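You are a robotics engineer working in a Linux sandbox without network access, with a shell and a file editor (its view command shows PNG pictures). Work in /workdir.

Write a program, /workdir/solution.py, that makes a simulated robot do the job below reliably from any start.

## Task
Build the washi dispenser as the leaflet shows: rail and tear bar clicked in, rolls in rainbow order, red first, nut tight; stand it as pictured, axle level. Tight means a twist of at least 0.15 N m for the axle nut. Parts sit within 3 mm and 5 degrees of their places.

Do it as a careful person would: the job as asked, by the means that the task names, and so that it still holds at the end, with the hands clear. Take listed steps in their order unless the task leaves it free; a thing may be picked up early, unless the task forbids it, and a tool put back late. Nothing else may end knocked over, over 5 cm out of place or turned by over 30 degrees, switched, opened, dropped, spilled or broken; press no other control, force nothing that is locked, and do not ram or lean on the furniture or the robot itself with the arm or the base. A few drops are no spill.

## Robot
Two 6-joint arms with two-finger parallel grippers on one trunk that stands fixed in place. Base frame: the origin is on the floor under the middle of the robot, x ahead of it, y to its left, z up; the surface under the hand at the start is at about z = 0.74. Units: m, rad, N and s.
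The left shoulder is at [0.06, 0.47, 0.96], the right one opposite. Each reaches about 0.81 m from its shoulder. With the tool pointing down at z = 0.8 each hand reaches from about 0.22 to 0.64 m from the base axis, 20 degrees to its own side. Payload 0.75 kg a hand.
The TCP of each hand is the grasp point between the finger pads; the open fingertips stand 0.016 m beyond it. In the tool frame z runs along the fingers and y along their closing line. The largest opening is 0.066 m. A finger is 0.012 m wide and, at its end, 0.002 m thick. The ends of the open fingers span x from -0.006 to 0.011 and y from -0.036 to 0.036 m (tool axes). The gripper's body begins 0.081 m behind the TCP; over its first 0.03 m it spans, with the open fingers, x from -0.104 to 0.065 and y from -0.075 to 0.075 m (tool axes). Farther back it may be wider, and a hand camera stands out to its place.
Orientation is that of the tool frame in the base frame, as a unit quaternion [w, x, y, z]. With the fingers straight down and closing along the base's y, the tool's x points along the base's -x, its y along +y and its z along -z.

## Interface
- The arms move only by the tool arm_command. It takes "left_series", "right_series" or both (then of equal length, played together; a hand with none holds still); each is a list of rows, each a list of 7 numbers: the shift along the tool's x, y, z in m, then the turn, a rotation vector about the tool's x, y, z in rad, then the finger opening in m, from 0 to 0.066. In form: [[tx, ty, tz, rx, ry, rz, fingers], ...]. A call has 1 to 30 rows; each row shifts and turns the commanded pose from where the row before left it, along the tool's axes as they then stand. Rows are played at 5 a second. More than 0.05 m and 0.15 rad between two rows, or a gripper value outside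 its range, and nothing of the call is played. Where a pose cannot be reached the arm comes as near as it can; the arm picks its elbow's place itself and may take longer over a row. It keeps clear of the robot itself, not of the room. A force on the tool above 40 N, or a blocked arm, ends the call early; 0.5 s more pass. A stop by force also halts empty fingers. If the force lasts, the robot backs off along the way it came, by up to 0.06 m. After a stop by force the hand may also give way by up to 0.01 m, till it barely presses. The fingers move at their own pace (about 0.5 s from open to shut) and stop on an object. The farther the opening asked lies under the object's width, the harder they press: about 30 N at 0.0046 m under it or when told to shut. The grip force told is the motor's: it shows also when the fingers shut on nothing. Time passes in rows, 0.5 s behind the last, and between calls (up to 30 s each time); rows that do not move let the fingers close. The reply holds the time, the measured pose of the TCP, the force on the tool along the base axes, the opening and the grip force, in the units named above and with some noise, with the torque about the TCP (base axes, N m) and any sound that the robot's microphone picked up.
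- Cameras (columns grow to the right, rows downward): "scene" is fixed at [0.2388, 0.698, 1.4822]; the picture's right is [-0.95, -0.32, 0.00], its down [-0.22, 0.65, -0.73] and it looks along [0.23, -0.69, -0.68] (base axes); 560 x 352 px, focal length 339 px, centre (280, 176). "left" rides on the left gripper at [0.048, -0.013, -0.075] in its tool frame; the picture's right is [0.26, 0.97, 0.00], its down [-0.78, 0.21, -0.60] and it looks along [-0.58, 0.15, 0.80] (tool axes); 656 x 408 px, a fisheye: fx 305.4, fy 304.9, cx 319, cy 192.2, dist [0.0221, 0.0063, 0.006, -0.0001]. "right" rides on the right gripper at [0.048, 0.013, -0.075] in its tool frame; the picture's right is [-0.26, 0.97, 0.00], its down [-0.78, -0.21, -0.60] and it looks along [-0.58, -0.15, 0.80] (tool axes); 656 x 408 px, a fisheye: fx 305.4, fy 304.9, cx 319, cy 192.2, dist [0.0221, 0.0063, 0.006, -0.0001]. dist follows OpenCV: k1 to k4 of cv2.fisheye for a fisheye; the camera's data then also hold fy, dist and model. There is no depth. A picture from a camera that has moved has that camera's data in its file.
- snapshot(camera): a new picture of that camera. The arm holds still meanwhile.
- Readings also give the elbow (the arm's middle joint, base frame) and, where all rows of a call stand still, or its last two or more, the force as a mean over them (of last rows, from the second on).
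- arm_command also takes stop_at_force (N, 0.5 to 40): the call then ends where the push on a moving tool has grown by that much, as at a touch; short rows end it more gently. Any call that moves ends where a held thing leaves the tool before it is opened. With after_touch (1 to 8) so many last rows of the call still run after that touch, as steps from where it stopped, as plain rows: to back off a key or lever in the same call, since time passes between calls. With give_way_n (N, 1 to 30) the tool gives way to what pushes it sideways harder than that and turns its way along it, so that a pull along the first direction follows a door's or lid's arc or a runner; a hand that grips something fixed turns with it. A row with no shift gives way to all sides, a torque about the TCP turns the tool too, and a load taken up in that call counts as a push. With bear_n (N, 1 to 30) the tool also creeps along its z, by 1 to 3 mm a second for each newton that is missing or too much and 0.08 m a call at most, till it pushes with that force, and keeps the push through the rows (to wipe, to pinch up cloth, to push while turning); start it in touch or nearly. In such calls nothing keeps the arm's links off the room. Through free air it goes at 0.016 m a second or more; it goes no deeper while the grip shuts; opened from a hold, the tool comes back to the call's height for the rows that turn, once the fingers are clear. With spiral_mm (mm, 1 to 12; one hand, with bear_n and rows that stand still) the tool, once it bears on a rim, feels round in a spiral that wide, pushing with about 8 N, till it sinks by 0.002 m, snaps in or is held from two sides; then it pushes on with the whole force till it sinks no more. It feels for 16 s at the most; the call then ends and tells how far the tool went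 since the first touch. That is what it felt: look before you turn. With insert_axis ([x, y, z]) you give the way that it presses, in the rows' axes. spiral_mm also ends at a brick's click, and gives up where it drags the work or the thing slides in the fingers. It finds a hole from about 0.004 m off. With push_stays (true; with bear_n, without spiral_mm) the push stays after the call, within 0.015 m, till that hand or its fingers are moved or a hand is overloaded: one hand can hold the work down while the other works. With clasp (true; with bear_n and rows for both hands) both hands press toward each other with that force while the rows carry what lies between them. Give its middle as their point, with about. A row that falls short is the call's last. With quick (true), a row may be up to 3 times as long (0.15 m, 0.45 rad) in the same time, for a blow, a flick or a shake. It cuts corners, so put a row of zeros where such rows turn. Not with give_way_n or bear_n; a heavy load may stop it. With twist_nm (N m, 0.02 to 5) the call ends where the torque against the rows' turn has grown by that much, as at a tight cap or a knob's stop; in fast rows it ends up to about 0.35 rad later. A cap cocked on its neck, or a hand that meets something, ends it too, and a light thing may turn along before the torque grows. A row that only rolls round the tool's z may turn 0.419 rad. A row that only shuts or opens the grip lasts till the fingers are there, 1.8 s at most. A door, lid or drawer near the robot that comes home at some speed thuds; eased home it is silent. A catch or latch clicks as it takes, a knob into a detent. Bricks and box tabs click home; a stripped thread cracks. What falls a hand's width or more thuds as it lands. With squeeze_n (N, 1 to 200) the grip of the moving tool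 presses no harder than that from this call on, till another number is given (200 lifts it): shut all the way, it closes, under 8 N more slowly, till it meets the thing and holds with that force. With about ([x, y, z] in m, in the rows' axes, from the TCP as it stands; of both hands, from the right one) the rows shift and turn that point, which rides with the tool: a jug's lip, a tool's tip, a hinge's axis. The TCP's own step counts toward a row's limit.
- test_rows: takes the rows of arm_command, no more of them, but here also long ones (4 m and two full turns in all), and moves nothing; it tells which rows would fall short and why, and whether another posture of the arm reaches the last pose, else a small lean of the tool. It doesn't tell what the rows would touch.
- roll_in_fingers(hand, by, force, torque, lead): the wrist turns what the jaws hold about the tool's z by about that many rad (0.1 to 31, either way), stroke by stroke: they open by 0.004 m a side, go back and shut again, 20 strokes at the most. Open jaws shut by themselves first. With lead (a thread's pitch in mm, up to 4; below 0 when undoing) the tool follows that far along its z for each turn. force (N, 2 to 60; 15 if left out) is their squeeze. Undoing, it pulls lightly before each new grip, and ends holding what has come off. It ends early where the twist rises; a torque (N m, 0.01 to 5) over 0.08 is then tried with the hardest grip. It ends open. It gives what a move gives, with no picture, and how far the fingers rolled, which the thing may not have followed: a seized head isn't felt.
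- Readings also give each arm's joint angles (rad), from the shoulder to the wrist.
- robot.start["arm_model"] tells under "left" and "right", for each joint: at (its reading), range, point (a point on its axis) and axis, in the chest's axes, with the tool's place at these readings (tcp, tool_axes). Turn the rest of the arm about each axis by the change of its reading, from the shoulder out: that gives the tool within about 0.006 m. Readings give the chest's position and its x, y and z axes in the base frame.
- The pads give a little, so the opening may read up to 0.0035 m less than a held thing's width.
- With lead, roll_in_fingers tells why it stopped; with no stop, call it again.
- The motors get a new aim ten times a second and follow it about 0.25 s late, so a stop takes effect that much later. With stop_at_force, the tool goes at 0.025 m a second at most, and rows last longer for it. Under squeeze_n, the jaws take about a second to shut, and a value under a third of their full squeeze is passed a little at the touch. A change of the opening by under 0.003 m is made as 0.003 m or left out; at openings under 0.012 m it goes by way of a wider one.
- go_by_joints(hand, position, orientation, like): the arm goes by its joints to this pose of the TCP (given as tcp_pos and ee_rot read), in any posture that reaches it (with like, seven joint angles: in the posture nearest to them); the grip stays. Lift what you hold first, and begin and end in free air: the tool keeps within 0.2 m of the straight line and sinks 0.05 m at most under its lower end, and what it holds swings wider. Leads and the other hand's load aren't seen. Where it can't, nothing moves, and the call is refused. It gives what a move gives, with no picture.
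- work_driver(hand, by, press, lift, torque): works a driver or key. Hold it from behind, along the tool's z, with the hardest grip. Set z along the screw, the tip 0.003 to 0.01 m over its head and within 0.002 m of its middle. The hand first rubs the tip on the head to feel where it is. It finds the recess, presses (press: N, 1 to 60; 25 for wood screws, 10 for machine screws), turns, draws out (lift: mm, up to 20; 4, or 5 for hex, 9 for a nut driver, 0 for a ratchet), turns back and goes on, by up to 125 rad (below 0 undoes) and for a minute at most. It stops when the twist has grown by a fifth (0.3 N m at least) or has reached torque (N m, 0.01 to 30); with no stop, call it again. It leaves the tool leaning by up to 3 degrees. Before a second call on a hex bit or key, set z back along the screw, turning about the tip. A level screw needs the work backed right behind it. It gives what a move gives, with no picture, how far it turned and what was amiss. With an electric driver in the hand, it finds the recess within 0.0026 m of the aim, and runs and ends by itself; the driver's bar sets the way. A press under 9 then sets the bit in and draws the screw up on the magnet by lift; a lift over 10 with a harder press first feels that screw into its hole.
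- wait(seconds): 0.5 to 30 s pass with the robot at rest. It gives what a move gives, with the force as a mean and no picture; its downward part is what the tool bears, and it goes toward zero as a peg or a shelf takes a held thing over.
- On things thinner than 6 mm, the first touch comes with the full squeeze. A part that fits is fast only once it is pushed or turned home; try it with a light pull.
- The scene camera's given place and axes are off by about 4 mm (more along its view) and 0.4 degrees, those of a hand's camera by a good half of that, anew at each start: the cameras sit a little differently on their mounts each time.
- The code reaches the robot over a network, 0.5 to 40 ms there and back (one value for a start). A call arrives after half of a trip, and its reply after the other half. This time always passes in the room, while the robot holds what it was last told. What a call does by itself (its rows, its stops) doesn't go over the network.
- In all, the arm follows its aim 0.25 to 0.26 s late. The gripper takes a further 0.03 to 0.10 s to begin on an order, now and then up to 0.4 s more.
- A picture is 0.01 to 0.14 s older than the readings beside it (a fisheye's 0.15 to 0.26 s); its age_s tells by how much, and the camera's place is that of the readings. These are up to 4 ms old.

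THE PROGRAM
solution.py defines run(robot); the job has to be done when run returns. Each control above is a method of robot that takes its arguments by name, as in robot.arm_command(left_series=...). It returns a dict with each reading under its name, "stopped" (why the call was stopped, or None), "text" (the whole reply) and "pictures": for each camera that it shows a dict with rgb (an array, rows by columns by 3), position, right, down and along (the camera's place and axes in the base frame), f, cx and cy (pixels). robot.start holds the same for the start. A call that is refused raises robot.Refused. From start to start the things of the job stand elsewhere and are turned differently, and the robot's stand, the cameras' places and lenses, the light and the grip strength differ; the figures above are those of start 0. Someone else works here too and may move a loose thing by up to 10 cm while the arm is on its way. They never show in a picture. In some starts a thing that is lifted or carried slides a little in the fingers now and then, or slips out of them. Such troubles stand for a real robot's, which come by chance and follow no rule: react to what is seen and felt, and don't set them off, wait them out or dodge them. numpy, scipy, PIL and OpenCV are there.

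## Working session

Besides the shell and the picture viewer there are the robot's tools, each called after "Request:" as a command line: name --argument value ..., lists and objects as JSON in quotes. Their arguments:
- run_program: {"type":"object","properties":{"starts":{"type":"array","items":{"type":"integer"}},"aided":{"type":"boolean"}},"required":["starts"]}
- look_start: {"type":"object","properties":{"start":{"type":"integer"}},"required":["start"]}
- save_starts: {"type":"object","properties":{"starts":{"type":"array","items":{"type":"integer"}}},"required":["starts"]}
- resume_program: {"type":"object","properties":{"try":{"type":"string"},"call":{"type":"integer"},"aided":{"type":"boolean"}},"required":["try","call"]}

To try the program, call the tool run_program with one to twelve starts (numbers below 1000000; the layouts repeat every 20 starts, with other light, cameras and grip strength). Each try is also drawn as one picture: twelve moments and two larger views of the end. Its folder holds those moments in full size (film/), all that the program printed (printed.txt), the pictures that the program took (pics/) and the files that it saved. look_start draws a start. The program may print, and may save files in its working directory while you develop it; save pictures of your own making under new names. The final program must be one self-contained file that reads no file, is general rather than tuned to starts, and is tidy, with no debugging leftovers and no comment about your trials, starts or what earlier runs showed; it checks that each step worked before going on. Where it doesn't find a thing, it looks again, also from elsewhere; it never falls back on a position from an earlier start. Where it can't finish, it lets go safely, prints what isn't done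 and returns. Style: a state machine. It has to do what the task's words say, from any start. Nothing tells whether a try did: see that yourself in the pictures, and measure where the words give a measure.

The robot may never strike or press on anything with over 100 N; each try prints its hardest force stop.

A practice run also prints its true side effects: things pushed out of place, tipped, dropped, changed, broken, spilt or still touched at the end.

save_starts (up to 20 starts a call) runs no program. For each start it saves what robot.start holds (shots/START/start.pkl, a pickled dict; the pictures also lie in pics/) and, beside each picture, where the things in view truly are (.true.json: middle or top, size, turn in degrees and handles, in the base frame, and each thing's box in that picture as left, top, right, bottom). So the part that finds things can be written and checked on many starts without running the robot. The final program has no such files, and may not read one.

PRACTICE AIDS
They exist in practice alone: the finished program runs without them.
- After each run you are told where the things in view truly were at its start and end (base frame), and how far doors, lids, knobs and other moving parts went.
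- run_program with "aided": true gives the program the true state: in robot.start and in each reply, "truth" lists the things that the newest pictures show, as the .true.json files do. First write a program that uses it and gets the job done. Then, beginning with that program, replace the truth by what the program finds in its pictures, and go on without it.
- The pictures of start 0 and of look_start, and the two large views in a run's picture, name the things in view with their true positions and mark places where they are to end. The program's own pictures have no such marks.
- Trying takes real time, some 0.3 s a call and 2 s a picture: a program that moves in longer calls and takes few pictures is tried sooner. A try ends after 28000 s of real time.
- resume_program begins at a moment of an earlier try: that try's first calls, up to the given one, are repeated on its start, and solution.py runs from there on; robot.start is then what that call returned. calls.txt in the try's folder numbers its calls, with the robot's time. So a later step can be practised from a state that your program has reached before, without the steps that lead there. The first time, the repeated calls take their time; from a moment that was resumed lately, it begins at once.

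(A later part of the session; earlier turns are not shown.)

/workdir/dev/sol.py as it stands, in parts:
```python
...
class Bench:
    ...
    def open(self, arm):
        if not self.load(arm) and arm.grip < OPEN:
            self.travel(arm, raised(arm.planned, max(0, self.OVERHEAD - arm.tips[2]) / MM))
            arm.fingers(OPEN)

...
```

```bash
cd /workdir; cat dev/tq2.py; python3 dev/tq2.py 035; cat dev/sum.py; cat dev/dry.py | head -80
```

```text
import glob,re,sys,numpy as np
R=[]
for run in sys.argv[1:]:
  for d in sorted(glob.glob('/workdir/runs/%s*'%run),key=lambda d:int(d.split('start')[1])):
    L=open(d+'/log.txt').read().split('\n');on=False;ys=[];g=[];first=None;tot=0
    for i,l in enumerate(L):
        if l.startswith('STATE'): on='TIGHTEN' in l or ('CHECK' in l and 'nut' in l)
        if on and (l.startswith('  turn') or ' r nut' in l):
            y=float(l.split('yaw ')[1].split()[0])
            if ys: tot+=(ys[-1]-y+60)%360-60
            ys.append(y)
            if first is None and l.startswith('  turn') and 'True' in l: first=tot-(p0-p)
        if on and (' r end plate' in l or ' r axle' in l):
            p=float(l.split('yaw ')[1].split()[0])
            if not ys: p0=p
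        if on and l.startswith('  shut') and ' r ' in l: g.append(float(l.split()[-1]))
    if g: R.append((round(np.mean(g),1),d.split('/')[-1],first,tot-(p0-p),len(g)))
for r in sorted(R): print(*r)
20.1 035_start7 2258.0 2278.0 20
22.9 035_start1 None 2278.0 20
23.0 035_start15 2260.0 2278.0 17
23.9 035_start10 2284.0 2292.0 28
25.0 035_start17 2252.0 2263.0 14
30.0 035_start12 2263.0 2301.0 16
32.7 035_start6 2259.0 2287.0 14
32.9 035_start19 2266.0 2305.0 14
33.0 035_start14 2265.0 2305.0 14
33.0 035_start4 2277.0 2295.0 16
33.1 035_start18 2262.0 2294.0 14
33.1 035_start9 2265.0 2289.0 14
import sys,glob,re
for d in sorted(glob.glob('/workdir/runs/%s*'%sys.argv[1]),key=lambda d:int(d.split('start')[1])):
    L=open(d+'/log.txt').read().split('\n');st=''
    print('==',d.split('/')[-1],'pecks',end=' ')
    k={};
    for l in L:
        if l.startswith('STATE'): st=' '.join(l.split()[2:4])[:9]
        if l.startswith('  sink') and st.startswith('FIT'): k[st[6:8]]=k.get(st[6:8],0)+1
    print(*['%s%d'%i for i in k.items()],'clicks',sum(' CLICK ' in l for l in L),'snaps',sum('heard: snap' in l for l in L),'turns',' '.join(('T' if 'True' in l else '')+l.split(' by ')[1].split()[0] if 'True' in l else '.' for l in L if l.startswith('  turn')).replace('. ','.'))
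    for i,l in enumerate(L):
        if l.startswith('STATE'): st=' '.join(l.split('clock')[0].split()[2:])
        if re.search('SETBACK|TEXT|REFUSED|END',l) and "['heard: snap']" not in l and 'torque grew' not in l: print('  ',st if 'END' not in l else '',re.sub(r"\['(\w+ ?\w*)', .*\] set",r"\1.. set",l.strip())[:200])
        if 'TRUTH' in l and not st.startswith(('LAY','INSP','MAKE')) and not(st.startswith('PLACE') and 'axle' in l and any('shut' in x for x in L[i-8:i])): print('  ',st,l.strip()[:130])
        if l.startswith('Traceback'): print('\n'.join(L[-7:]))
# kinematic dry run: perfect robot, truth instead of vision
from util import *
import sol,traceback
class Fake:
    class Refused(Exception): pass
    def __init__(s,st):
        s.start=st;s.T={k:World.tool_reading(st,k) for k in SIDES};s.w={k:.066 for k in SIDES};s.n=0;s.rows=0;s.stat={};s.job=None;s.turned=0
    def reply(s,stop=None):
        o=dict(stopped=stop,text='snap')
        for k in SIDES: o.update({k+'_tcp_pos':s.T[k][:3,3],k+'_ee_rot':np.roll(Rotation.from_matrix(s.T[k][:3,:3]).as_quat(),1),k+'_gripper_width':s.w[k],k+'_wrist_torque':[0,0,0],k+'_joint angles':[0]*7})
        return o
    def go_by_joints(s,hand,position,orientation,like):
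        s.T[hand]=pose(position,Rotation.from_quat(np.roll(orientation,-1)).as_rotvec());return s.reply()
    def arm_command(s,**kw):
        s.n+=1;J=s.job;k='left' if 'left_series' in kw else 'right';ch=J.world.chains[k]
        for r in kw[k+'_series']:
            assert length(r[:3])<.05 and (length(r[3:6])<.15 or length(r[:5])<1e-6),r
            q0=ch.solve(s.T[k]);s.T[k]=s.T[k]@pose(r[:3],r[3:6]);q=ch.solve(s.T[k]);s.rows+=1
            tag=J.state.name+(':'+J.todo[0] if J.todo else '')
            P=[np.vstack([carry(s.T[x],HP),carry(s.T[x],[[0,0,-.14],[0,0,-.2]])]) for x in SIDES]
            gap=length(P[0][:,None]-P[1][None]).min();wr=carry(s.T[k],-.2*Z)
            for key,v in(('j5',q[4]),('low',min(P[SIDES.index(k)][:-4,2])-.74),('j3',q[2]),('j6',3.14-abs(q[5])),('j4',3.14-abs(q[3])),('-dq',-np.abs(q-q0)[:5].max()),('gap',gap),('body',length(wr[:2]*[1,.6]))):
                if v<s.stat.get(key,(9,))[0]: s.stat[key]=(round(float(v),2),tag)
            n='axle' if J.state is State.PLACE_BASE else 'dispenser' if J.state is State.MAKE_ROOM else J.todo[0] if J.todo else 'nut'
            s.w[k]=r[6] or (.055 if k=='left' and not J.todo else PARTS[n].width*MM)
        if 'twist_nm' in kw:
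            s.turned+=1
            if s.turned>2: return s.reply('torque grew')
        return s.reply()
HP=np.array([(x,y,-81) for x in(-30,0,65) for y in(-75,0,75)]+[(-104,y,z) for y in(-22,22) for z in(-81,-120)]+[(4,y,16) for y in(-35,35)])*MM
class Dry(Job):
    def look(s,a,n):
        if n=='nut' and not s.todo: s.world.anchors['nut']=pose(.110*Z)
        return True
    def find_tray(s,a,t): s.world.put(t,s.T[t],spread(0,0))
    def spot(s,a,n,rests=None):
        s.world.put(n,s.T.get(n,s.T['tape tray']@pose(.006*Z)),spread(0,0));return True
    def choose_grasp(s,a,n,d):
        g=super().choose_grasp(a,n,d);s.g.append('%s%d%s'%(n[:2],round(180-lean_of(g)/DEG),'' if a.reaches(d(g)) else '!'));return g
def lead(s,j): s.plan=j;return j
def sink(s,goal,force,most,wiggle=0):
    s.k=getattr(s,"k",0)+(most>20);d=6*(most>20 and s.k%2==0);s.hop(raised(goal,-d));return 3 if most==4 else .5 if most>20 else most+.1
def press(s,goal,forces,wiggle=0):
    for f in forces: yield f
Arm.lead=lead;Arm.sink=sink;Arm.press=press
Arm.picture=lambda s:None;World.see_fingers=lambda s,p:None;World.see=lambda *a,**k:True
for s in map(int,sys.argv[1:]):
    r=Fake(pickle.load(open(f'/workdir/shots/{s}/start.pkl','rb')));J=r.job=Dry(r);J.T=start_truth(s);J.g=[];sol.tape_colour=lambda p,f:J.todo[0];t0=time.time();sol.print=lambda *a:None
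    while J.state is not State.DONE:
        J.step()
        if J.state is State.RECOVER: print('  setback',J.failed,J.trouble);break
    print(s,J.site()[:2,3],r.n,r.rows,'%.0fs'%(time.time()-t0),*J.g,*['%s %s %s'%(k,v[0],v[1][:9]) for k,v in r.stat.items()])
```

```bash
cd /workdir; grep -l "pop" runs/*/log.txt; for r in 034_start11 035_start4; do echo == $r; grep -n -E "pop|final (foot|tear|end|nut|axle)" runs/$r/log.txt | cut -c1-200; n=$(grep -n pop runs/$r/log.txt | head -1 | cut -d: -f1); sed -n "$((n-22)),$((n+8))p" runs/$r/log.txt | grep -v settle | cut -c1-200; done; grep -h -o "heard: [a-z ,]*" runs/03[45]*/log.txt | sort | uniq -c
```

```text
runs/020_start13/log.txt
runs/031_start0/log.txt
runs/034_start11/log.txt
runs/035_start4/log.txt
== 034_start11
367:   #466 TEXT ['heard: pop']
475:  final axle [0.503, -0.017] yaw -90.0 tilt 0 z [0.74, 0.861]
476:  final foot rail [0.487, 0.006] yaw -144.0 tilt 0 z [0.742, 0.85]
477:  final tear bar [0.509, 0.019] yaw -90.0 tilt 0 z [0.742, 0.85]
484:  final end plate [0.503, -0.017] yaw -89.0 tilt 0 z [0.841, 0.85]
485:  final nut [0.506, -0.033] yaw 43.0 tilt 0 z [0.85, 0.861]
  sink 433 r [ 0.6 -0.5 -5.2] 3 [0.2, -0.8, 5.1]
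STATE #437 CHECK ['nut'] clock 576 real 792 cpu 36
  see 440 l axle True 172/0.73/0.2 g0  [404.1 -30.2 739.2][  0.   -0.2 -50.8] [0.394, -0.019] yaw -50.0 tilt 0 z [0.74, 0.861]
  see 441 r axle True 69/0.95/0.6 g0  [404.2 -30.6 739.2][  0.   -0.2 -50.9] [0.394, -0.019] yaw -50.0 tilt 0 z [0.74, 0.861]
  see 441 l nut True 58/0.65/1.5 g0 a [ -0.1   0.2 115.7][-0. -0. -0.] [0.407, -0.03] yaw -145.0 tilt 0 z [0.856, 0.867]
  see 441 r nut True 58/0.87/1.1 g0 a [ -0.3   0.4 115.7][-0.5 -0.4  0. ] [0.407, -0.03] yaw -145.0 tilt 0 z [0.856, 0.867]
STATE #441 TIGHTEN [] clock 578 real 797 cpu 36
  see 441 l axle True 172/0.73/0.2 g0  [404.4 -30.5 739.2][  0.   -0.2 -50.9] [0.394, -0.019] yaw -50.0 tilt 0 z [0.74, 0.861]
  see 441 r axle True 68/0.94/0.3 g0  [404.4 -30.6 739.2][  0.   -0.2 -50.9] [0.394, -0.019] yaw -50.0 tilt 0 z [0.74, 0.861]
  shut 450 l 54.9 33.0
  see 454 r end plate True 95/0.66/2.4 g0 a [  0.    0.2 103.9][ 0.3 -0.6  0. ] [0.395, -0.018] yaw -50.0 tilt 1 z [0.842, 0.853]
  see 454 r nut True 58/0.82/2.3 g0 a [ -0.5   0.1 115.8][-0.2 -0.3  0. ] [0.407, -0.029] yaw -145.0 tilt 0 z [0.856, 0.867]
  shut 458 r 22.6 32.8
  turn 460 (0.17, 220) False by 215 34.6 [-0.02, 0.02, 0.04] [5.3, 7.6, -0.4] [0.407, -0.029] yaw -2.0 tilt 0 z [0.855, 0.867]
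  see 463 r end plate True 92/0.70/3.2 g0 a [  0.7   1.1 105.7][ 0.4 -0.5 -0. ] [0.395, -0.018] yaw -50.0 tilt 1 z [0.844, 0.855]
  see 463 r nut True 58/0.76/1.7 g0 a [ -0.5   0.1 115.1][-0.2 -0.4  0. ] [0.407, -0.029] yaw -1.0 tilt 0 z [0.855, 0.866]
  shut 465 r 22.2 32.9
   TRUTH moved #466 axle [0.395, -0.019, 0.8] -50.0 -> [0.403, -0.023] yaw -55.0 tilt 0 z [0.74, 0.861]
   #466 TEXT ['heard: pop']
  turn 467 (0.17, 220) False by 216 34.2 [0.03, -0.07, 0.09] [-0.4, -1.8, -2.8] [0.414, -0.034] yaw 142.0 tilt 0 z [0.855, 0.866]
  see 470 r end plate False 92/0.67/6.4 g0 a [  0.7   1.1 105.9][ 0.5 -0.5 -0. ] [0.403, -0.024] yaw -55.0 tilt 1 z [0.845, 0.855]
  see 470 r nut True 44/0.58/5.0 g0 a [ -0.5   0.1 114. ][-0.1 -0.5  0. ] [0.415, -0.034] yaw 148.0 tilt 0 z [0.855, 0.866]
  shut 473 r 22.2 33.0
  turn 475 (0.17, 220) False by 215 34.2 [-0.04, 0.05, 0.08] [7.6, 7.9, -0.9] [0.416, -0.033] yaw -68.0 tilt 0 z [0.854, 0.865]
  see 478 r end plate True 91/0.69/3.5 g0 a [  0.7   1.1 106.7][-0.1  1.  -0.1] [0.404, -0.023] yaw -55.0 tilt 2 z [0.843, 0.856]
  see 478 r nut True 43/0.77/2.7 g1 a [ -0.6   1.1 114.2][-0.7 -1.6  0. ] [0.416, -0.033] yaw -68.0 tilt 0 z [0.854, 0.865]
== 035_start4
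390:   #507 TEXT ['heard: pop']
473:  final axle [0.413, -0.006] yaw -87.0 tilt 90 z [0.739, 0.798]
474:  final foot rail [0.416, 0.015] yaw -87.0 tilt 90 z [0.743, 0.76]
475:  final tear bar [0.415, 0.03] yaw -87.0 tilt 90 z [0.765, 0.782]
482:  final end plate [0.368, -0.009] yaw -87.0 tilt 90 z [0.74, 0.796]
483:  final nut [0.359, -0.025] yaw -87.0 tilt 90 z [0.755, 0.788]
  shut 477 r 22.5 33.4
  turn 479 (0.17, 208) False by 208 33.6 [0.06, -0.01, 0.03] [6.4, 8.2, -0.2] [0.399, -0.021] yaw 2.0 tilt 0 z [0.854, 0.865]
  see 482 r end plate True 64/0.68/0.5 g0 a [  0.5  -0.4 103.7][ 1.4 -5.3 -0.2] [0.387, -0.01] yaw -53.0 tilt 6 z [0.834, 0.855]
  see 482 r nut True 58/0.76/0.7 g0 a [ -0.3  -0.5 114.6][-0.3 -0.5  0. ] [0.399, -0.021] yaw 2.0 tilt 0 z [0.854, 0.865]
  shut 485 r 22.8 33.3
  turn 487 (0.17, 208) False by 208 33.6 [0.09, -0.05, 0.07] [6.4, 8.1, -1.5] [0.399, -0.022] yaw 154.0 tilt 0 z [0.853, 0.864]
  see 490 r end plate True 63/0.75/0.3 g0 a [  0.5  -0.4 103.8][ 1.4 -5.2 -0.2] [0.387, -0.011] yaw -53.0 tilt 7 z [0.834, 0.855]
  see 490 r nut True 58/0.73/0.9 g0 a [ -0.3  -0.5 114. ][-0.3 -0.7  0. ] [0.399, -0.022] yaw 154.0 tilt 0 z [0.853, 0.864]
  shut 492 r 22.8 32.7
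  turn 494 (0.17, 208) False by 207 33.9 [0.04, 0.02, 0.01] [7.4, 9.3, -2.0] [0.399, -0.022] yaw -54.0 tilt 0 z [0.852, 0.863]
  see 497 r end plate True 64/0.71/0.7 g0 a [  0.5  -0.4 104. ][ 1.6 -5.4 -0.3] [0.387, -0.011] yaw -53.0 tilt 6 z [0.834, 0.855]
  see 497 r nut True 52/0.70/1.7 g0 a [ -0.3  -0.4 113.5][-0.4 -0.6  0. ] [0.399, -0.022] yaw -54.0 tilt 0 z [0.852, 0.863]
  shut 499 r 22.8 32.5
  turn 501 (0.17, 208) False by 208 33.9 [-0.09, 0.05, 0.1] [8.7, 10.3, -0.4] [0.399, -0.022] yaw 99.0 tilt 0 z [0.852, 0.863]
  see 504 r end plate True 63/0.81/1.6 g0 a [  0.5  -0.5 103.7][ 1.4 -4.1 -0.2] [0.387, -0.011] yaw -53.0 tilt 5 z [0.836, 0.854]
  see 504 r nut True 54/0.67/0.6 g0 a [ -0.2  -0.3 113.1][-0.3 -0.6  0. ] [0.4, -0.022] yaw 99.0 tilt 0 z [0.852, 0.863]
  shut 506 r 22.8 32.8
   #507 TEXT ['heard: pop']
  turn 508 (0.17, 208) False by 208 33.9 [0.02, 0.03, -0.01] [4.5, 5.6, -3.1] [0.399, -0.023] yaw -108.0 tilt 0 z [0.851, 0.862]
  see 511 r end plate True 63/0.81/1.9 g0 a [  0.5  -0.6 103.2][ 1.4 -2.6 -0.2] [0.386, -0.011] yaw -53.0 tilt 4 z [0.837, 0.853]
  see 511 r nut True 52/0.70/2.3 g0 a [ -0.1  -0.3 112. ][-0.2 -0.4  0. ] [0.399, -0.023] yaw -108.0 tilt 0 z [0.851, 0.862]
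  shut 513 r 22.8 33.1
  turn 515 (0.17, 208) False by 207 33.6 [0.08, -0.03, 0.08] [7.3, 8.4, -1.4] [0.399, -0.023] yaw 46.0 tilt 0 z [0.851, 0.862]
  see 518 r end plate True 60/0.83/2.2 g0 a [  0.3  -0.5 102.4][ 1.4 -1.4 -0.2] [0.387, -0.011] yaw -53.0 tilt 2 z [0.839, 0.852]
  see 518 r nut True 51/0.71/1.4 g1 a [  0.4  -0.3 111.2][-0.1  1.2 -0. ] [0.399, -0.022] yaw 46.0 tilt 0 z [0.851, 0.862]
      2 heard: pop
     40 heard: snap
```

```bash
cd /workdir; for d in runs/034_* runs/035_*; do echo -n "$d: "; awk '/^STATE/{s=$3" "$4} s~/CHECK \[.end/ && / end plate /{l=$0} END{print l}' $d/log.txt | cut -c1-170; done; cat dev/ed.py; cat dev/opt.py
```

```text
runs/034_start0:   see 455 r end plate True 130/0.76/1.1 g0 a [  0.   -0.7 102.5][ 0.6 -5.2  0.1] [0.395, -0.02] yaw -54.0 tilt 5 z [0.836, 0.854]
runs/034_start11:   see 408 r end plate True 130/0.66/1.3 g0 a [ -0.5   0.3 102.6][ 1.2 -4.8  0.4] [0.394, -0.019] yaw -50.0 tilt 5 z [0.836, 0.854]
runs/034_start13:   see 432 r end plate True 130/0.93/0.8 g0 a [ -0.4  -0.5 101.7][ 0.2 -2.   0.1] [0.34, -0.021] yaw -53.0 tilt 2 z [0.839, 0.852]
runs/034_start16:   see 460 r end plate True 130/0.87/1.3 g0 a [  0.2  -0.4 102.7][ 0.6 -6.4  0.1] [0.311, -0.013] yaw -51.0 tilt 6 z [0.835, 0.855]
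runs/034_start2:   see 481 r end plate True 130/0.89/1.4 g0 a [  0.   -0.5 101.8][ 0.2 -3.4  0.1] [0.337, -0.019] yaw -49.0 tilt 4 z [0.838, 0.853]
runs/034_start3:   see 418 r end plate True 130/0.93/1.3 g0 a [ -0.4  -0.6 101.8][ 0.2 -0.9 -0.1] [0.318, 0.003] yaw -52.0 tilt 1 z [0.84, 0.851]
runs/034_start5:   see 467 r end plate True 130/0.75/1.6 g0 a [ -0.   -0.5 102.7][ 0.7 -6.1  0.1] [0.391, -0.059] yaw -57.0 tilt 6 z [0.835, 0.855]
runs/034_start8:   see 445 r end plate True 130/0.93/1.5 g0 a [ -0.3  -0.2 102.3][ 0.5 -3.6  0.3] [0.345, -0.022] yaw -53.0 tilt 4 z [0.837, 0.853]
runs/035_start1:   see 440 r end plate True 130/0.81/1.7 g0 a [  0.   -0.4 102.5][ 0.4 -5.2  0.2] [0.335, -0.02] yaw -51.0 tilt 6 z [0.836, 0.854]
runs/035_start10:   see 430 r end plate True 130/0.77/0.9 g0 a [ -0.7  -0.5 101.6][ 0.2 -1.6 -0.1] [0.316, -0.021] yaw -50.0 tilt 2 z [0.839, 0.851]
runs/035_start12:   see 385 r end plate True 130/0.87/1.4 g0 a [  0.1  -0.5 102.4][ 0.2 -5.1  0.2] [0.345, -0.035] yaw -50.0 tilt 5 z [0.836, 0.854]
runs/035_start14:   see 435 r end plate True 130/0.81/2.0 g0 a [ -0.1  -0.4 102.7][ 0.8 -6.2  0.2] [0.342, -0.019] yaw -51.0 tilt 6 z [0.835, 0.855]
runs/035_start15:   see 454 r end plate True 130/0.85/1.1 g0 a [ -0.1   0.3 102.5][ 0.7 -6.   0.4] [0.338, -0.022] yaw -50.0 tilt 6 z [0.835, 0.855]
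runs/035_start17:   see 439 r end plate True 130/0.87/1.7 g0 a [ -0.4  -0.2 102.2][ 0.4 -3.4  0.2] [0.344, -0.014] yaw -51.0 tilt 4 z [0.837, 0.853]
runs/035_start18:   see 428 r end plate True 130/0.91/1.7 g0 a [ -0.2  -0.6 102.2][ 0.7 -2.7 -0.1] [0.376, -0.013] yaw -52.0 tilt 3 z [0.838, 0.852]
runs/035_start19:   see 431 r end plate True 130/0.71/1.5 g0 a [ -0.7  -0.5 101.3][-0.2 -0.3  0.2] [0.345, -0.016] yaw -53.0 tilt 0 z [0.841, 0.85]
runs/035_start4:   see 396 r end plate True 130/0.83/2.0 g0 a [  0.   -0.7 102.1][ 0.9 -2.9 -0.1] [0.384, -0.013] yaw -54.0 tilt 3 z [0.838, 0.853]
runs/035_start6:   see 433 r end plate True 130/0.84/0.8 g0 a [ -0.1  -0.4 102.4][ 0.5 -4.3  0.3] [0.319, -0.022] yaw -52.0 tilt 4 z [0.837, 0.853]
runs/035_start7:   see 466 r end plate True 130/0.82/0.6 g0 a [ -0.2  -0.1 102.4][ 0.7 -4.1  0.1] [0.302, -0.02] yaw -54.0 tilt 4 z [0.837, 0.853]
runs/035_start9:   see 441 r end plate True 130/0.90/1.5 g0 a [  0.3  -0.3 102.9][ 0.2 -6.2  0.4] [0.311, -0.018] yaw -53.0 tilt 6 z [0.835, 0.855]
import glob
def sub(a,b):
    hit=[f for f in sorted(glob.glob('/workdir/src/*.py')) if a in open(f).read()]
    assert len(hit)==1 and open(hit[0]).read().count(a)==1,(hit,a)
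    s=open(hit[0]).read();open(hit[0],'w').write(s.replace(a,b))
def span(a,b,new):
    """replace from the start of a up to (not including) b"""
    hit=[f for f in sorted(glob.glob('/workdir/src/*.py')) if a in open(f).read()]
    assert len(hit)==1 and open(hit[0]).read().count(a)==1,(hit,a)
    s=open(hit[0]).read();i=s.index(a);j=s.index(b,i) if b else len(s.rstrip())+1
    open(hit[0],'w').write(s[:i]+new+s[j:])
RESUME='035:4:434 035:1:473'
def far_hook(): pass
def prepare(job):
    st=G['spy'].start;w=job.world
    for a in job.arms:
        a.take(st);a.plan=a.aim=a.joints;a.bias=a.bias*0;a.way=a.way*0
        a.grip=0 if st[a.side+'_grip_force']>10 else .034
    job.nudged(4)
def state(tag):
    s=G['spy'];o=s.last
    log('EXP',s.n,tag,'T %.2f'%o['right_wrist_torque'][2],'F',o['right_force'],'nut',s.raw['nut']['yaw'],'pl',s.raw['end plate']['yaw'],s.raw['end plate']['tilt'],*[(s.raw[k]['foot_top_z'][1],s.raw[k]['tilt']) for k in('axle','foot rail','tear bar')])
def STOP(job):
    w,arm=job.world,job.right;four=arm.grip==0
    if four:
        p,t=arm.planned,arm.tips
        for a in range(24,209,24):
            arm.move(*[turned(-b*DEG*Z,t)@p for b in (a-16,a-8,a)],step=45);state('free')
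        arm.fingers(.04)
    w.put('nut',pose((.112 if four else .1105)*Z),spread([.3,.3,1],.3),'axle')
    w.put('end plate',pose(.102*Z),spread([.5,.5,1],[1,3,.5]),'axle')
    def stroke(tw,by,step):
        q=arm.joints[5];r=False
        try: arm.move(*map(job.at_nut,range(step,by+1,step)),step=45,twist_nm=tw)
        except Setback as e: r=str(e)[-30:]
        state('tw %.2f %s by %.0f'%(tw,r and 'STOP',(arm.joints[5]-q)/DEG));arm.fingers(.04);return r
    arm.move(raised(arm.planned,25),step=8);arm.move(raised(job.at_nut(),25),step=45);job.look(arm,'end plate');job.look(arm,'nut')
    tw=.04;slips=0
    for i in range(26):
        job.grip_nut()
        if stroke(tw,96 if tw<.09 else 48,4): tw+=.02;slips=0
        elif tw>.11: slips+=1
        if slips>=4: break
    if four:
        job.stand_by(arm);job.stand_by(job.left);job.look_down(arm,'nut')
        for n in STANDS:
            job.todo=[n];w.put(n,pose(np.array(PARTS[n].seat)*MM),spread(.1,.1),'axle')
            try: job.on_click()
            except Setback as e: pass
            state('pressed '+n)
    return True
```

```bash
cd /workdir; for r in 020_start13 031_start0; do echo == $r; n=$(grep -n pop runs/$r/log.txt | head -1 | cut -d: -f1); sed -n "$((n-8)),$((n+8))p" runs/$r/log.txt | grep -v settle | cut -c1-220; grep -c pop runs/$r/log.txt; done; grep -n -B3 -A12 "snap" runs/035_start4/log.txt | grep -E "snap|rail|bar" | cut -c1-170 | head -20; ls runs/035_start4 | grep -v -E "jpg|pkl"
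```

```text
== 020_start13
1
== 031_start0
  see 497 r end plate True 93/0.59/1.5 g0 a [  0.4  -0.2 103.6][ 1.1 -6.1 -0.3] [0.407, -0.022] yaw -53.0 tilt 8 z [0.834, 0.856]
  see 497 r nut True 58/0.76/1.4 g0 a [ -1.2  -0.2 115.6][ 0.5 -4.1  0. ] [0.419, -0.033] yaw -144.0 tilt 0 z [0.855, 0.866]
  shut 500 r 22.8 29.8
  turn 501 (0.17, 220) False by 219 22.7 [0.01, -0.12, 0.08] [8.1, 10.6, -3.3] [0.42, -0.033] yaw -5.0 tilt 0 z [0.854, 0.865]
  see 505 r end plate True 92/0.58/1.5 g0 a [  0.5  -0.2 104. ][ 1.3 -6.3 -0.4] [0.407, -0.022] yaw -53.0 tilt 8 z [0.834, 0.856]
  see 505 r nut True 58/0.76/1.0 g0 a [ -1.3  -0.2 115. ][ 0.4 -4.2  0. ] [0.42, -0.033] yaw -5.0 tilt 0 z [0.854, 0.865]
   #508 TEXT ['heard: pop'] None
  shut 508 r 22.4 30.2
  turn 509 (0.17, 220) False by 219 22.4 [-0.04, -0.03, 0.07] [6.4, 9.1, -3.4] [0.42, -0.032] yaw 136.0 tilt 0 z [0.854, 0.865]
  see 513 r end plate True 93/0.59/1.4 g0 a [  0.5  -0.2 104.5][ 1.6 -6.8 -0.4] [0.408, -0.021] yaw -53.0 tilt 8 z [0.833, 0.856]
  see 513 r nut True 58/0.74/1.7 g0 a [ -1.3  -0.4 114.7][ 0.4 -4.2  0. ] [0.42, -0.032] yaw 136.0 tilt 0 z [0.853, 0.864]
  shut 515 r 22.8 30.3
  turn 516 (0.17, 220) False by 219 22.7 [-0.04, 0.08, 0.11] [9.5, 9.1, -0.6] [0.423, -0.034] yaw -82.0 tilt 0 z [0.853, 0.864]
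  see 520 r end plate True 91/0.62/3.6 g0 a [  0.6  -0.1 104.6][ 1.6 -6.6 -0.5] [0.411, -0.024] yaw -56.0 tilt 7 z [0.834, 0.856]
1
65-  see 89 l foot rail True 60/0.55/1.7 g1 r [20.4 -2.3 89.1][ 131.  -111.3  -16.8] 
66-  see 89 r foot rail True 73/0.61/1.2 g0 r [21.  -1.1 88.4][ 130.2 -110.5  -15.9] 
68:   #95 TEXT ['heard: snap']
69-STATE #100 CHECK ['foot rail'] clock 144 real 200 cpu 11
72-  see 105 l foot rail False 80/0.55/0.7 g0 a [-38.  -19.4   3. ][0. 0. 0.] [0.357, -0.004] yaw -89.0 tilt 0 z [0.742, 0.85]
73-  see 105 r foot rail True 81/0.76/0.6 g0 a [-37.9 -19.8   3. ][ 0.  -0.2  0. ] [0.357, -0.004] yaw -89.0 tilt 0 z [0.742, 0.85]
74-STATE #105 PLACE_BASE ['tear bar'] clock 148 real 207 cpu 11
75-STATE #105 FETCH ['tear bar'] clock 148 real 207 cpu 11
76-  grasp tear bar tilt 16 q [0.26, 0.53, 1.56, -0.05, 0.78, 0.26]
77-  see 107 r tear bar True 66/0.84/1.6 g0  [ 564.9 -354.5  746.1][ -0.8  -1.3 -85.8] [0.564, -0.342] yaw -83.0 tilt 1 z [0.746, 0.854]
79-  see 110 r tear bar True 67/0.92/1.0 g0  [ 565.9 -354.6  746.1][ -0.5  -1.7 -85.6] [0.564, -0.342] yaw -83.0 tilt 1 z [0.746, 0.854]
101-  see 135 l tear bar True 72/0.89/0.3 g0 r [29.2 -1.1 99.9][ 120.5 -116.7  -18. ] 
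102-  see 135 r tear bar True 68/0.89/0.8 g0 r [ 28.4  -0.9 100. ][ 120.4 -117.2  -17.5] 
104:   #141 TEXT ['heard: snap']
105-STATE #146 CHECK ['tear bar'] clock 201 real 282 cpu 14
108-  see 150 l tear bar True 80/0.92/0.5 g0 a [-51.8   3.1   2.9][-0.1  0.3  0. ] [0.365, 0.02] yaw -54.0 tilt 0 z [0.742, 0.85]
109-  see 150 r tear bar True 80/0.82/2.0 g0 a [-52.1   3.1   3. ][ 0.  0. -1.] [0.365, 0.02] yaw -54.0 tilt 0 z [0.742, 0.85]
calls.txt
film
film.png
log.txt
motion.txt
pics
printed.txt
solution.pysed: invalid option -- '6'
Usage: sed [OPTION]... {script-only-if-no-other-script} [input-file]...

  -n, --quiet, --silent
                 suppress automatic printing of pattern space
      --debug
                 annotate program execution
  -e script, --expression=script
                 add the script to the commands to be executed
  -f script-file, --file=script-file
                 add the contents of script-file to the commands to be executed
  --follow-symlinks
                 follow symlinks when processing in place
  -i[SUFFIX], --in-place[=SUFFIX]
                 edit files in place (makes backup if SUFFIX supplied)
  -l N, --line-length=N
                 specify the desired line-wrap length for the 'l' command
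  --posix
                 disable all GNU extensions.
  -E, -r, --regexp-extended
                 use extended regular expressions in the script
                 (for portability use POSIX -E).
  -s, --separate
                 consider files as separate rather than as a single,
                 continuous long stream.
      --sandbox
                 operate in sandbox mode (disable e/r/w commands).
  -u, --unbuffered
                 load minimal amounts of data from the input files and flush
                 the output buffers more often
  -z, --null-data
                 separate lines by NUL characters
      --help     display this help and exit
      --version  output version information and exit

If no -e, --expression, -f, or --file option is given, then the first
non-option argument is taken as the sed script to interpret.  All
remaining arguments are names of input files; if no input files are
specified, then the standard input is read.

GNU sed home page: <https://www.gnu.org/software/sed/>.
General help using GNU software: <https://www.gnu.org/gethelp/>.
```

```bash
cd /workdir; head -30 runs/020_start13/log.txt | cut -c1-250; tail -22 runs/031_start0/log.txt | cut -c1-200; cat > dev/ckraw.py <<'E'
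import pickle,sys,glob
class Any:
    def __init__(s,*a,**k): pass
    def __setstate__(s,d): pass
class Up(pickle.Unpickler):
    def persistent_load(s,k): return Any
    def find_class(s,m,n):
        try: return super().find_class(m,n)
        except Exception: return Any
def load(f): return Up(open(f,'rb')).load()
if __name__=='__main__':
    for f in sorted(glob.glob('/workdir/runs/%s_start%s/ck*.pkl'%tuple(sys.argv[1:3]))):
        raw=load(f)[2];print(f[-8:-4],[(raw[n]['foot_top_z'],raw[n]['tilt'],raw[n]['yaw']-raw['axle']['yaw']) for n in sys.argv[3:] if n in raw])
    print(raw['nut'])
E
python3 dev/ckraw.py 035 4 "foot rail" "tear bar" | tail -40;python3 dev/ckraw.py 034 11 "foot rail" "tear bar" | tail -12
```

```text
  look 384 left a !axle 54/0.30/1.7 !end plate 68/0.34/1.3 !foot rail 4/0.00/0.0 tear bar 41/0.78/2.2
   #391 arm_command ['heard: pop'] None
   #394 arm_command ['stops so far: 1, the hardest at 46 N', 'stopped in row 6 (right hand): the force on the tool passed its limit at 46 N (the readings are from after the stop); the commanded pose is now the measured one'] stopped in row 6 (right h
Traceback (most recent call last):
  File "solution.py", line 876, in run
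    try: main(robot)
         ~~~~^^^^^^^
  File "solution.py", line 1005, in main
    A=W.where('axle');g=grip_pose(carry(A,[-.012,-.003,.096]),yaw_of(A));R.swing(raised(g,35));R.move(raised(g,5));S.settle(R,g);R.fingers(0)
                                                                                                                   ~~~~~~~~^^^^^
  File "solution.py", line 857, in settle
    n=s.r.n;e=s.err(a,goal,point);ok=a.settle(goal,point,**kw);log('  settle',e,'->',s.err(a,goal,point),s.r.n-n,ok);return ok
                                     ~~~~~~~~^^^^^^^^^^^^^^^^^
  File "solution.py", line 754, in settle
    self.hop(goal, learn=0.5 if tried else 0.8)
    ~~~~~~~~^^^^^^^^^^^^^^^^^^^^^^^^^^^^^^^^^^^
  File "solution.py", line 746, in hop
    self.follow([joints - share * self.RUN_UP for share in (1, 1, 0.6, 0.3, 0)], learn)
    ~~~~~~~~~~~^^^^^^^^^^^^^^^^^^^^^^^^^^^^^^^^^^^^^^^^^^^^^^^^^^^^^^^^^^^^^^^^^^^^^^^^
  File "solution.py", line 722, in follow
    self.send([self.lead(joints) for joints in (*path, path[-1])], **options)
    ~~~~~~~~~^^^^^^^^^^^^^^^^^^^^^^^^^^^^^^^^^^^^^^^^^^^^^^^^^^^^^^^^^^^^^^^^
  File "solution.py", line 713, in send
    raise Setback(f"the {self.side} hand was stopped: {self.reply['stopped'] or 'out of reach'}")
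<run_path>.Setback: the right hand was stopped: stopped in row 6 (right hand): the force on the tool passed its limit at 46 N (the readings are from after the stop); the commanded pose is now the measured one

   TRUTH moved #554 axle [0.442, -0.028, 0.8] -88.0 -> [0.439, -0.04] yaw -78.0 tilt 0 z [0.74, 0.861]
  shut 554 l 0.0 23.6
SETBACK #554 the left hand has not got the end plate @ hold_dispenser < on_tighten
STATE #554 RECOVER [] clock 865 real 1807 cpu 43
STATE #561 TIGHTEN [] clock 876 real 1821 cpu 43
  settle 564 l [-0.2 -0.1 -1.3] -> [ 1.   0.4 -1.2] 1
  settle 567 l [-0.2 -0.9  0.4] -> [ 0.8 -0.5  0.9] 2
  shut 568 l 0.0 21.7
SETBACK #568 the left hand has not got the end plate @ hold_dispenser < on_tighten
STATE #568 RECOVER [] clock 889 real 1837 cpu 43
END #568 [] setbacks 3 clock 889 real 1837
  final axle [0.439, -0.04] yaw -78.0 tilt 0 z [0.74, 0.861]
  final foot rail [0.419, -0.023] yaw -123.0 tilt 0 z [0.742, 0.85]
  final tear bar [0.437, -0.004] yaw -78.0 tilt 0 z [0.742, 0.85]
  final red [0.445, -0.055] yaw -31.0 tilt 0 z [0.749, 0.764]
  final orange [0.446, -0.055] yaw -106.0 tilt 0 z [0.764, 0.779]
  final yellow [0.446, -0.056] yaw 55.0 tilt 0 z [0.779, 0.794]
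  final green [0.446, -0.055] yaw -36.0 tilt 0 z [0.794, 0.809]
  final blue [0.446, -0.056] yaw -129.0 tilt 0 z [0.809, 0.824]
  final purple [0.446, -0.056] yaw 33.0 tilt 0 z [0.824, 0.839]
  final end plate [0.44, -0.041] yaw -77.0 tilt 3 z [0.838, 0.852]
  final nut [0.446, -0.055] yaw 11.0 tilt 0 z [0.851, 0.862]
0000 [([0.746, 0.854], 0, -89.0), ([0.746, 0.854], 1, -89.0)]
0033 [([0.746, 0.854], 0, -89.0), ([0.746, 0.854], 1, -89.0)]
0059 [([0.746, 0.854], 0, -25.0), ([0.746, 0.854], 1, -25.0)]
0070 [([0.797, 0.906], 1, -25.0), ([0.746, 0.854], 1, -25.0)]
0100 [([0.742, 0.85], 0, -34.0), ([0.746, 0.854], 1, -28.0)]
0105 [([0.742, 0.85], 0, -34.0), ([0.746, 0.854], 1, -28.0)]
0115 [([0.742, 0.85], 0, -34.0), ([0.794, 0.902], 1, -30.0)]
0146 [([0.742, 0.85], 0, -34.0), ([0.742, 0.85], 0, -1.0)]
0150 [([0.742, 0.85], 0, -34.0), ([0.742, 0.85], 0, -1.0)]
0163 [([0.742, 0.85], 0, -34.0), ([0.742, 0.85], 0, -1.0)]
0182 [([0.742, 0.85], 0, -33.0), ([0.742, 0.85], 0, -1.0)]
0186 [([0.742, 0.85], 0, -33.0), ([0.742, 0.85], 0, -1.0)]
0196 [([0.742, 0.85], 0, -33.0), ([0.742, 0.85], 0, -1.0)]
0213 [([0.742, 0.85], 0, -34.0), ([0.742, 0.85], 0, -1.0)]
0217 [([0.742, 0.85], 0, -34.0), ([0.742, 0.85], 0, -1.0)]
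0228 [([0.742, 0.85], 0, -34.0), ([0.742, 0.85], 0, -1.0)]
0247 [([0.742, 0.85], 0, -34.0), ([0.742, 0.85], 0, -1.0)]
0251 [([0.742, 0.85], 0, -34.0), ([0.742, 0.85], 0, -1.0)]
0263 [([0.742, 0.85], 0, -34.0), ([0.742, 0.85], 0, -1.0)]
0281 [([0.742, 0.85], 0, -34.0), ([0.742, 0.85], 0, -1.0)]
0285 [([0.742, 0.85], 0, -34.0), ([0.742, 0.85], 0, -1.0)]
0298 [([0.742, 0.85], 0, -34.0), ([0.742, 0.85], 0, -1.0)]
0317 [([0.742, 0.85], 0, -33.0), ([0.742, 0.85], 0, -1.0)]
0321 [([0.742, 0.85], 0, -33.0), ([0.742, 0.85], 0, -1.0)]
0332 [([0.742, 0.85], 0, -33.0), ([0.742, 0.85], 0, -1.0)]
0352 [([0.742, 0.85], 0, -34.0), ([0.742, 0.85], 0, -2.0)]
0356 [([0.742, 0.85], 0, -34.0), ([0.742, 0.85], 0, -2.0)]
0371 [([0.742, 0.85], 0, -34.0), ([0.742, 0.85], 0, -2.0)]
0393 [([0.742, 0.85], 0, -34.0), ([0.742, 0.85], 0, -1.0)]
0396 [([0.742, 0.85], 0, -34.0), ([0.742, 0.85], 0, -1.0)]
0411 [([0.742, 0.85], 0, -34.0), ([0.742, 0.85], 0, -1.0)]
0430 [([0.742, 0.85], 0, -34.0), ([0.742, 0.85], 0, -1.0)]
0434 [([0.742, 0.85], 0, -34.0), ([0.742, 0.85], 0, -1.0)]
0538 [([0.742, 0.85], 1, -33.0), ([0.743, 0.851], 1, -1.0)]
0548 [([0.742, 0.85], 0, -34.0), ([0.742, 0.85], 0, -1.0)]
0591 [([0.742, 0.85], 0, -34.0), ([0.742, 0.85], 0, -1.0)]
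0620 [([0.742, 0.85], 0, -34.0), ([0.742, 0.85], 0, -1.0)]
0634 [([0.743, 0.76], 90, 0.0), ([0.765, 0.782], 90, 0.0)]
{'name': 'axle nut', 'centre': [0.359, -0.025, 0.771], 'size': [0.024, 0.024, 0.011], 'yaw': -87.0, 'tilt': 90, 'foot_top_z': [0.755, 0.788]}
0559 [([0.743, 0.851], 1, -54.0), ([0.743, 0.851], 1, 0.0)]
0587 [([0.742, 0.85], 0, -54.0), ([0.742, 0.85], 0, 0.0)]
0591 [([0.742, 0.85], 0, -54.0), ([0.742, 0.85], 0, 0.0)]
0598 [([0.742, 0.85], 0, -54.0), ([0.742, 0.85], 0, 0.0)]
0601 [([0.742, 0.85], 0, -54.0), ([0.742, 0.85], 0, 0.0)]
0606 [([0.742, 0.85], 0, -54.0), ([0.742, 0.85], 0, 0.0)]
0611 [([0.742, 0.85], 0, -54.0), ([0.742, 0.85], 0, 0.0)]
0618 [([0.742, 0.85], 0, -54.0), ([0.742, 0.85], 0, 0.0)]
0621 [([0.742, 0.85], 0, -54.0), ([0.742, 0.85], 0, 0.0)]
0626 [([0.742, 0.85], 0, -54.0), ([0.742, 0.85], 0, 0.0)]
0631 [([0.742, 0.85], 0, -54.0), ([0.742, 0.85], 0, 0.0)]
{'name': 'axle nut', 'centre': [0.506, -0.033, 0.855], 'size': [0.024, 0.024, 0.011], 'yaw': 43.0, 'tilt': 0, 'foot_top_z': [0.85, 0.861]}
```

```bash
cd /workdir; grep -B1 "STATE.*CLICK" runs/*/log.txt | cut -c1-200 | head -30; grep -h -E "foot rail|tear bar" runs/01[0-9]*/log.txt | grep -o -E "0\.74[0-9], 0\.85[0-9]" | sort | uniq -c; sed -n 385,395p runs/020_start13/calls.txt | cut -c1-300
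```

```text
runs/027_start0/log.txt-  see 106 r foot rail True 81/0.89/0.6 g0 a [-37.6 -19.6   3.1][-0.1 -0.1 -0. ] [0.392, 0.005] yaw -129.0 tilt 0 z [0.743, 0.851]
runs/027_start0/log.txt:STATE #106 CLICK ['foot rail'] clock 158 real 149 cpu 12
--
runs/027_start13/log.txt-  see 91 r foot rail True 79/0.81/1.2 g0 a [-37.5 -19.3   2.3][ 0.  -0.1  0. ] [0.333, 0.004] yaw -132.0 tilt 0 z [0.743, 0.851]
runs/027_start13/log.txt:STATE #91 CLICK ['foot rail'] clock 132 real 124 cpu 11
--
runs/027_start13/log.txt-  see 143 r tear bar True 78/0.77/2.6 g0 a [-52.1   3.    1.7][-0.5 -1.1 -1.3] [0.354, 0.018] yaw -91.0 tilt 1 z [0.743, 0.851]
runs/027_start13/log.txt:STATE #143 CLICK ['tear bar'] clock 205 real 196 cpu 14
--
runs/027_start13/log.txt-STATE #151 RECOVER ['tear bar'] clock 221 real 207 cpu 14
runs/027_start13/log.txt:STATE #158 CLICK ['tear bar'] clock 232 real 214 cpu 15
--
runs/027_start13/log.txt-STATE #165 RECOVER ['tear bar'] clock 245 real 224 cpu 15
runs/027_start13/log.txt:STATE #172 CLICK ['tear bar'] clock 256 real 231 cpu 15
--
runs/027_start13/log.txt-STATE #179 RECOVER ['tear bar'] clock 269 real 240 cpu 15
runs/027_start13/log.txt:STATE #186 CLICK ['tear bar'] clock 280 real 246 cpu 15
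--
runs/027_start16/log.txt-  see 108 r foot rail True 81/0.79/0.4 g0 a [-37.8 -19.6   2.9][0.3 0.1 0. ] [0.301, 0.014] yaw -127.0 tilt 0 z [0.743, 0.851]
runs/027_start16/log.txt:STATE #108 CLICK ['foot rail'] clock 168 real 157 cpu 12
--
runs/027_start16/log.txt-  see 161 r tear bar True 80/0.92/1.3 g0 a [-51.9   3.    3.2][-0.2  1.1 -0.8] [0.323, 0.025] yaw -91.0 tilt 1 z [0.743, 0.851]
runs/027_start16/log.txt:STATE #161 CLICK ['tear bar'] clock 242 real 236 cpu 16
--
runs/027_start5/log.txt-  see 108 r foot rail True 81/0.91/0.4 g0 a [-38.  -19.3   2.8][-0.  -0.1  0. ] [0.389, -0.049] yaw -127.0 tilt 0 z [0.743, 0.851]
runs/027_start5/log.txt:STATE #108 CLICK ['foot rail'] clock 163 real 159 cpu 11
--
runs/027_start5/log.txt-  see 179 r tear bar True 80/0.95/5.8 g0 a [-51.8   3.4   2.8][-5.   3.3 -0.8] [0.413, -0.042] yaw -91.0 tilt 7 z [0.742, 0.851]
runs/027_start5/log.txt:STATE #179 CLICK ['tear bar'] clock 264 real 263 cpu 16
--
      2 0.742, 0.851
      3 0.743, 0.851
      1 0.743, 0.852
      1 0.744, 0.852
      1 0.745, 0.854
      3 0.746, 0.854
      2 0.747, 0.855
     12 0.749, 0.857
385 561.7 s arm_command
386 562.9 s arm_command
387 564.6 s arm_command
388 566.4 s arm_command
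389 568.2 s arm_command
390 569.9 s arm_command
391 571.7 s arm_command
392 573.4 s arm_command
393 575.2 s arm_command
394 576.8 s arm_command
```

```bash
cd /workdir; ls runs/020_start13 runs/020_start13/film; sed -n 990,1012p runs/020_start13/solution.py | cut -c1-260; cat runs/020_start13/printed.txt | head
```

```text
runs/020_start13:
calls.txt
film
film.png
log.txt
pics
printed.txt
solution.py
v384_a.jpg

runs/020_start13/film:
00_524s.png
01_524s.png
02_524s.png
03_553s.png
04_553s.png
05_553s.png
06_553s.png
07_553s.png
08_553s.png
09_577s.png
10_577s.png
11_577s.png
    def goal(h): return W.where('axle')@pose(h*MM*Z,yaw*Z)@inverse(W.where(n,'right'))
    def check(tag):
        held(S,R,n);W.loosen('axle',spread([.3,.3,.05],[.01,.01,.2]));S.look(R,['end plate'],tag);S.look(L,[*ALL,n],tag,support=.4);log(tag,rel(S,R,n,0*Z),S.r.tell(n),S.r.tell('axle'))
    R.swing(goal(150));check('high')
    R.move(goal(132));S.settle(R,goal(124.5),W.where(n,'right')[:3,3]);check('near');S.save('nutnear')
    R.hop(goal(121));list(R.press(goal(121),[2]));check('press');S.save('nuton')


def main(robot):
    S=Lab(robot,'019_start13/turned.pkl');W,L,R=S.W,S.L,S.R;n='nut';ALL=['axle','end plate','foot rail','tear bar']
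    def say(tag,a=R):
        log(tag,'T',a.reply[a.side+'_wrist_torque'],'F',a.reply[a.side+'_force'],a.opening,'j6 %.3f lag %.3f'%(a.joints[5],a.aim[5]-a.joints[5]),S.r.tell(n),S.r.tell('axle'),S.r.tell('end plate'))
    R.fingers(.066);W.put(n,pose(.116*Z),spread([.3,.3,1],.5),'axle');R.move(raised(R.planned,30))
    W.put('end plate',pose(.101*Z)@turned(-7*DEG*Y,[-.014,0,0]),spread(.5,[1,2,.3]),'axle')
    W.loosen('axle',spread([3,3,.1],[.01,.01,3]));S.look(L,ALL,'a')
    A=W.where('axle');g=grip_pose(carry(A,[-.012,-.003,.096]),yaw_of(A));R.swing(raised(g,35));R.move(raised(g,5));S.settle(R,g);R.fingers(0)
    site=pose([.35,-.05,TABLE],-90*DEG*Z);h=site@inverse(A)@g
    R.move(raised(g,25),step=6);R.swing(raised(h,25));R.move(raised(h,6),step=6);R.hop(h);R.fingers(.066);R.move(raised(h,60))
    S.look(L,[],'b');W.put('axle',S.r.T['axle'],spread([3,3,.1],[.05,.05,2]));S.look(L,ALL,'b');S.look(R,[*ALL,n],'b');say('moved');S.save('moved')
    def hold(back=0): A=W.where('axle');return grip_pose(carry(A,[-.042-back*MM,-.0055,.103]),yaw_of(A),85*DEG)
    log('hold joints',W.joints_for('left',hold(60))*100,W.joints_for('left',hold())*100,L.joints*100)
    L.swing(raised(hold(60),40));S.look(L,ALL,'h1');L.move(hold(35));S.settle(L,hold(35));S.look(L,ALL,'h2');L.move(hold(),step=8);log(L.miss(hold()));S.settle(L,hold());S.look(L,ALL,'h3')
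    L.fingers(0);S.look(L,[],'h4');say('held',L);S.save('hold')
EXC
```

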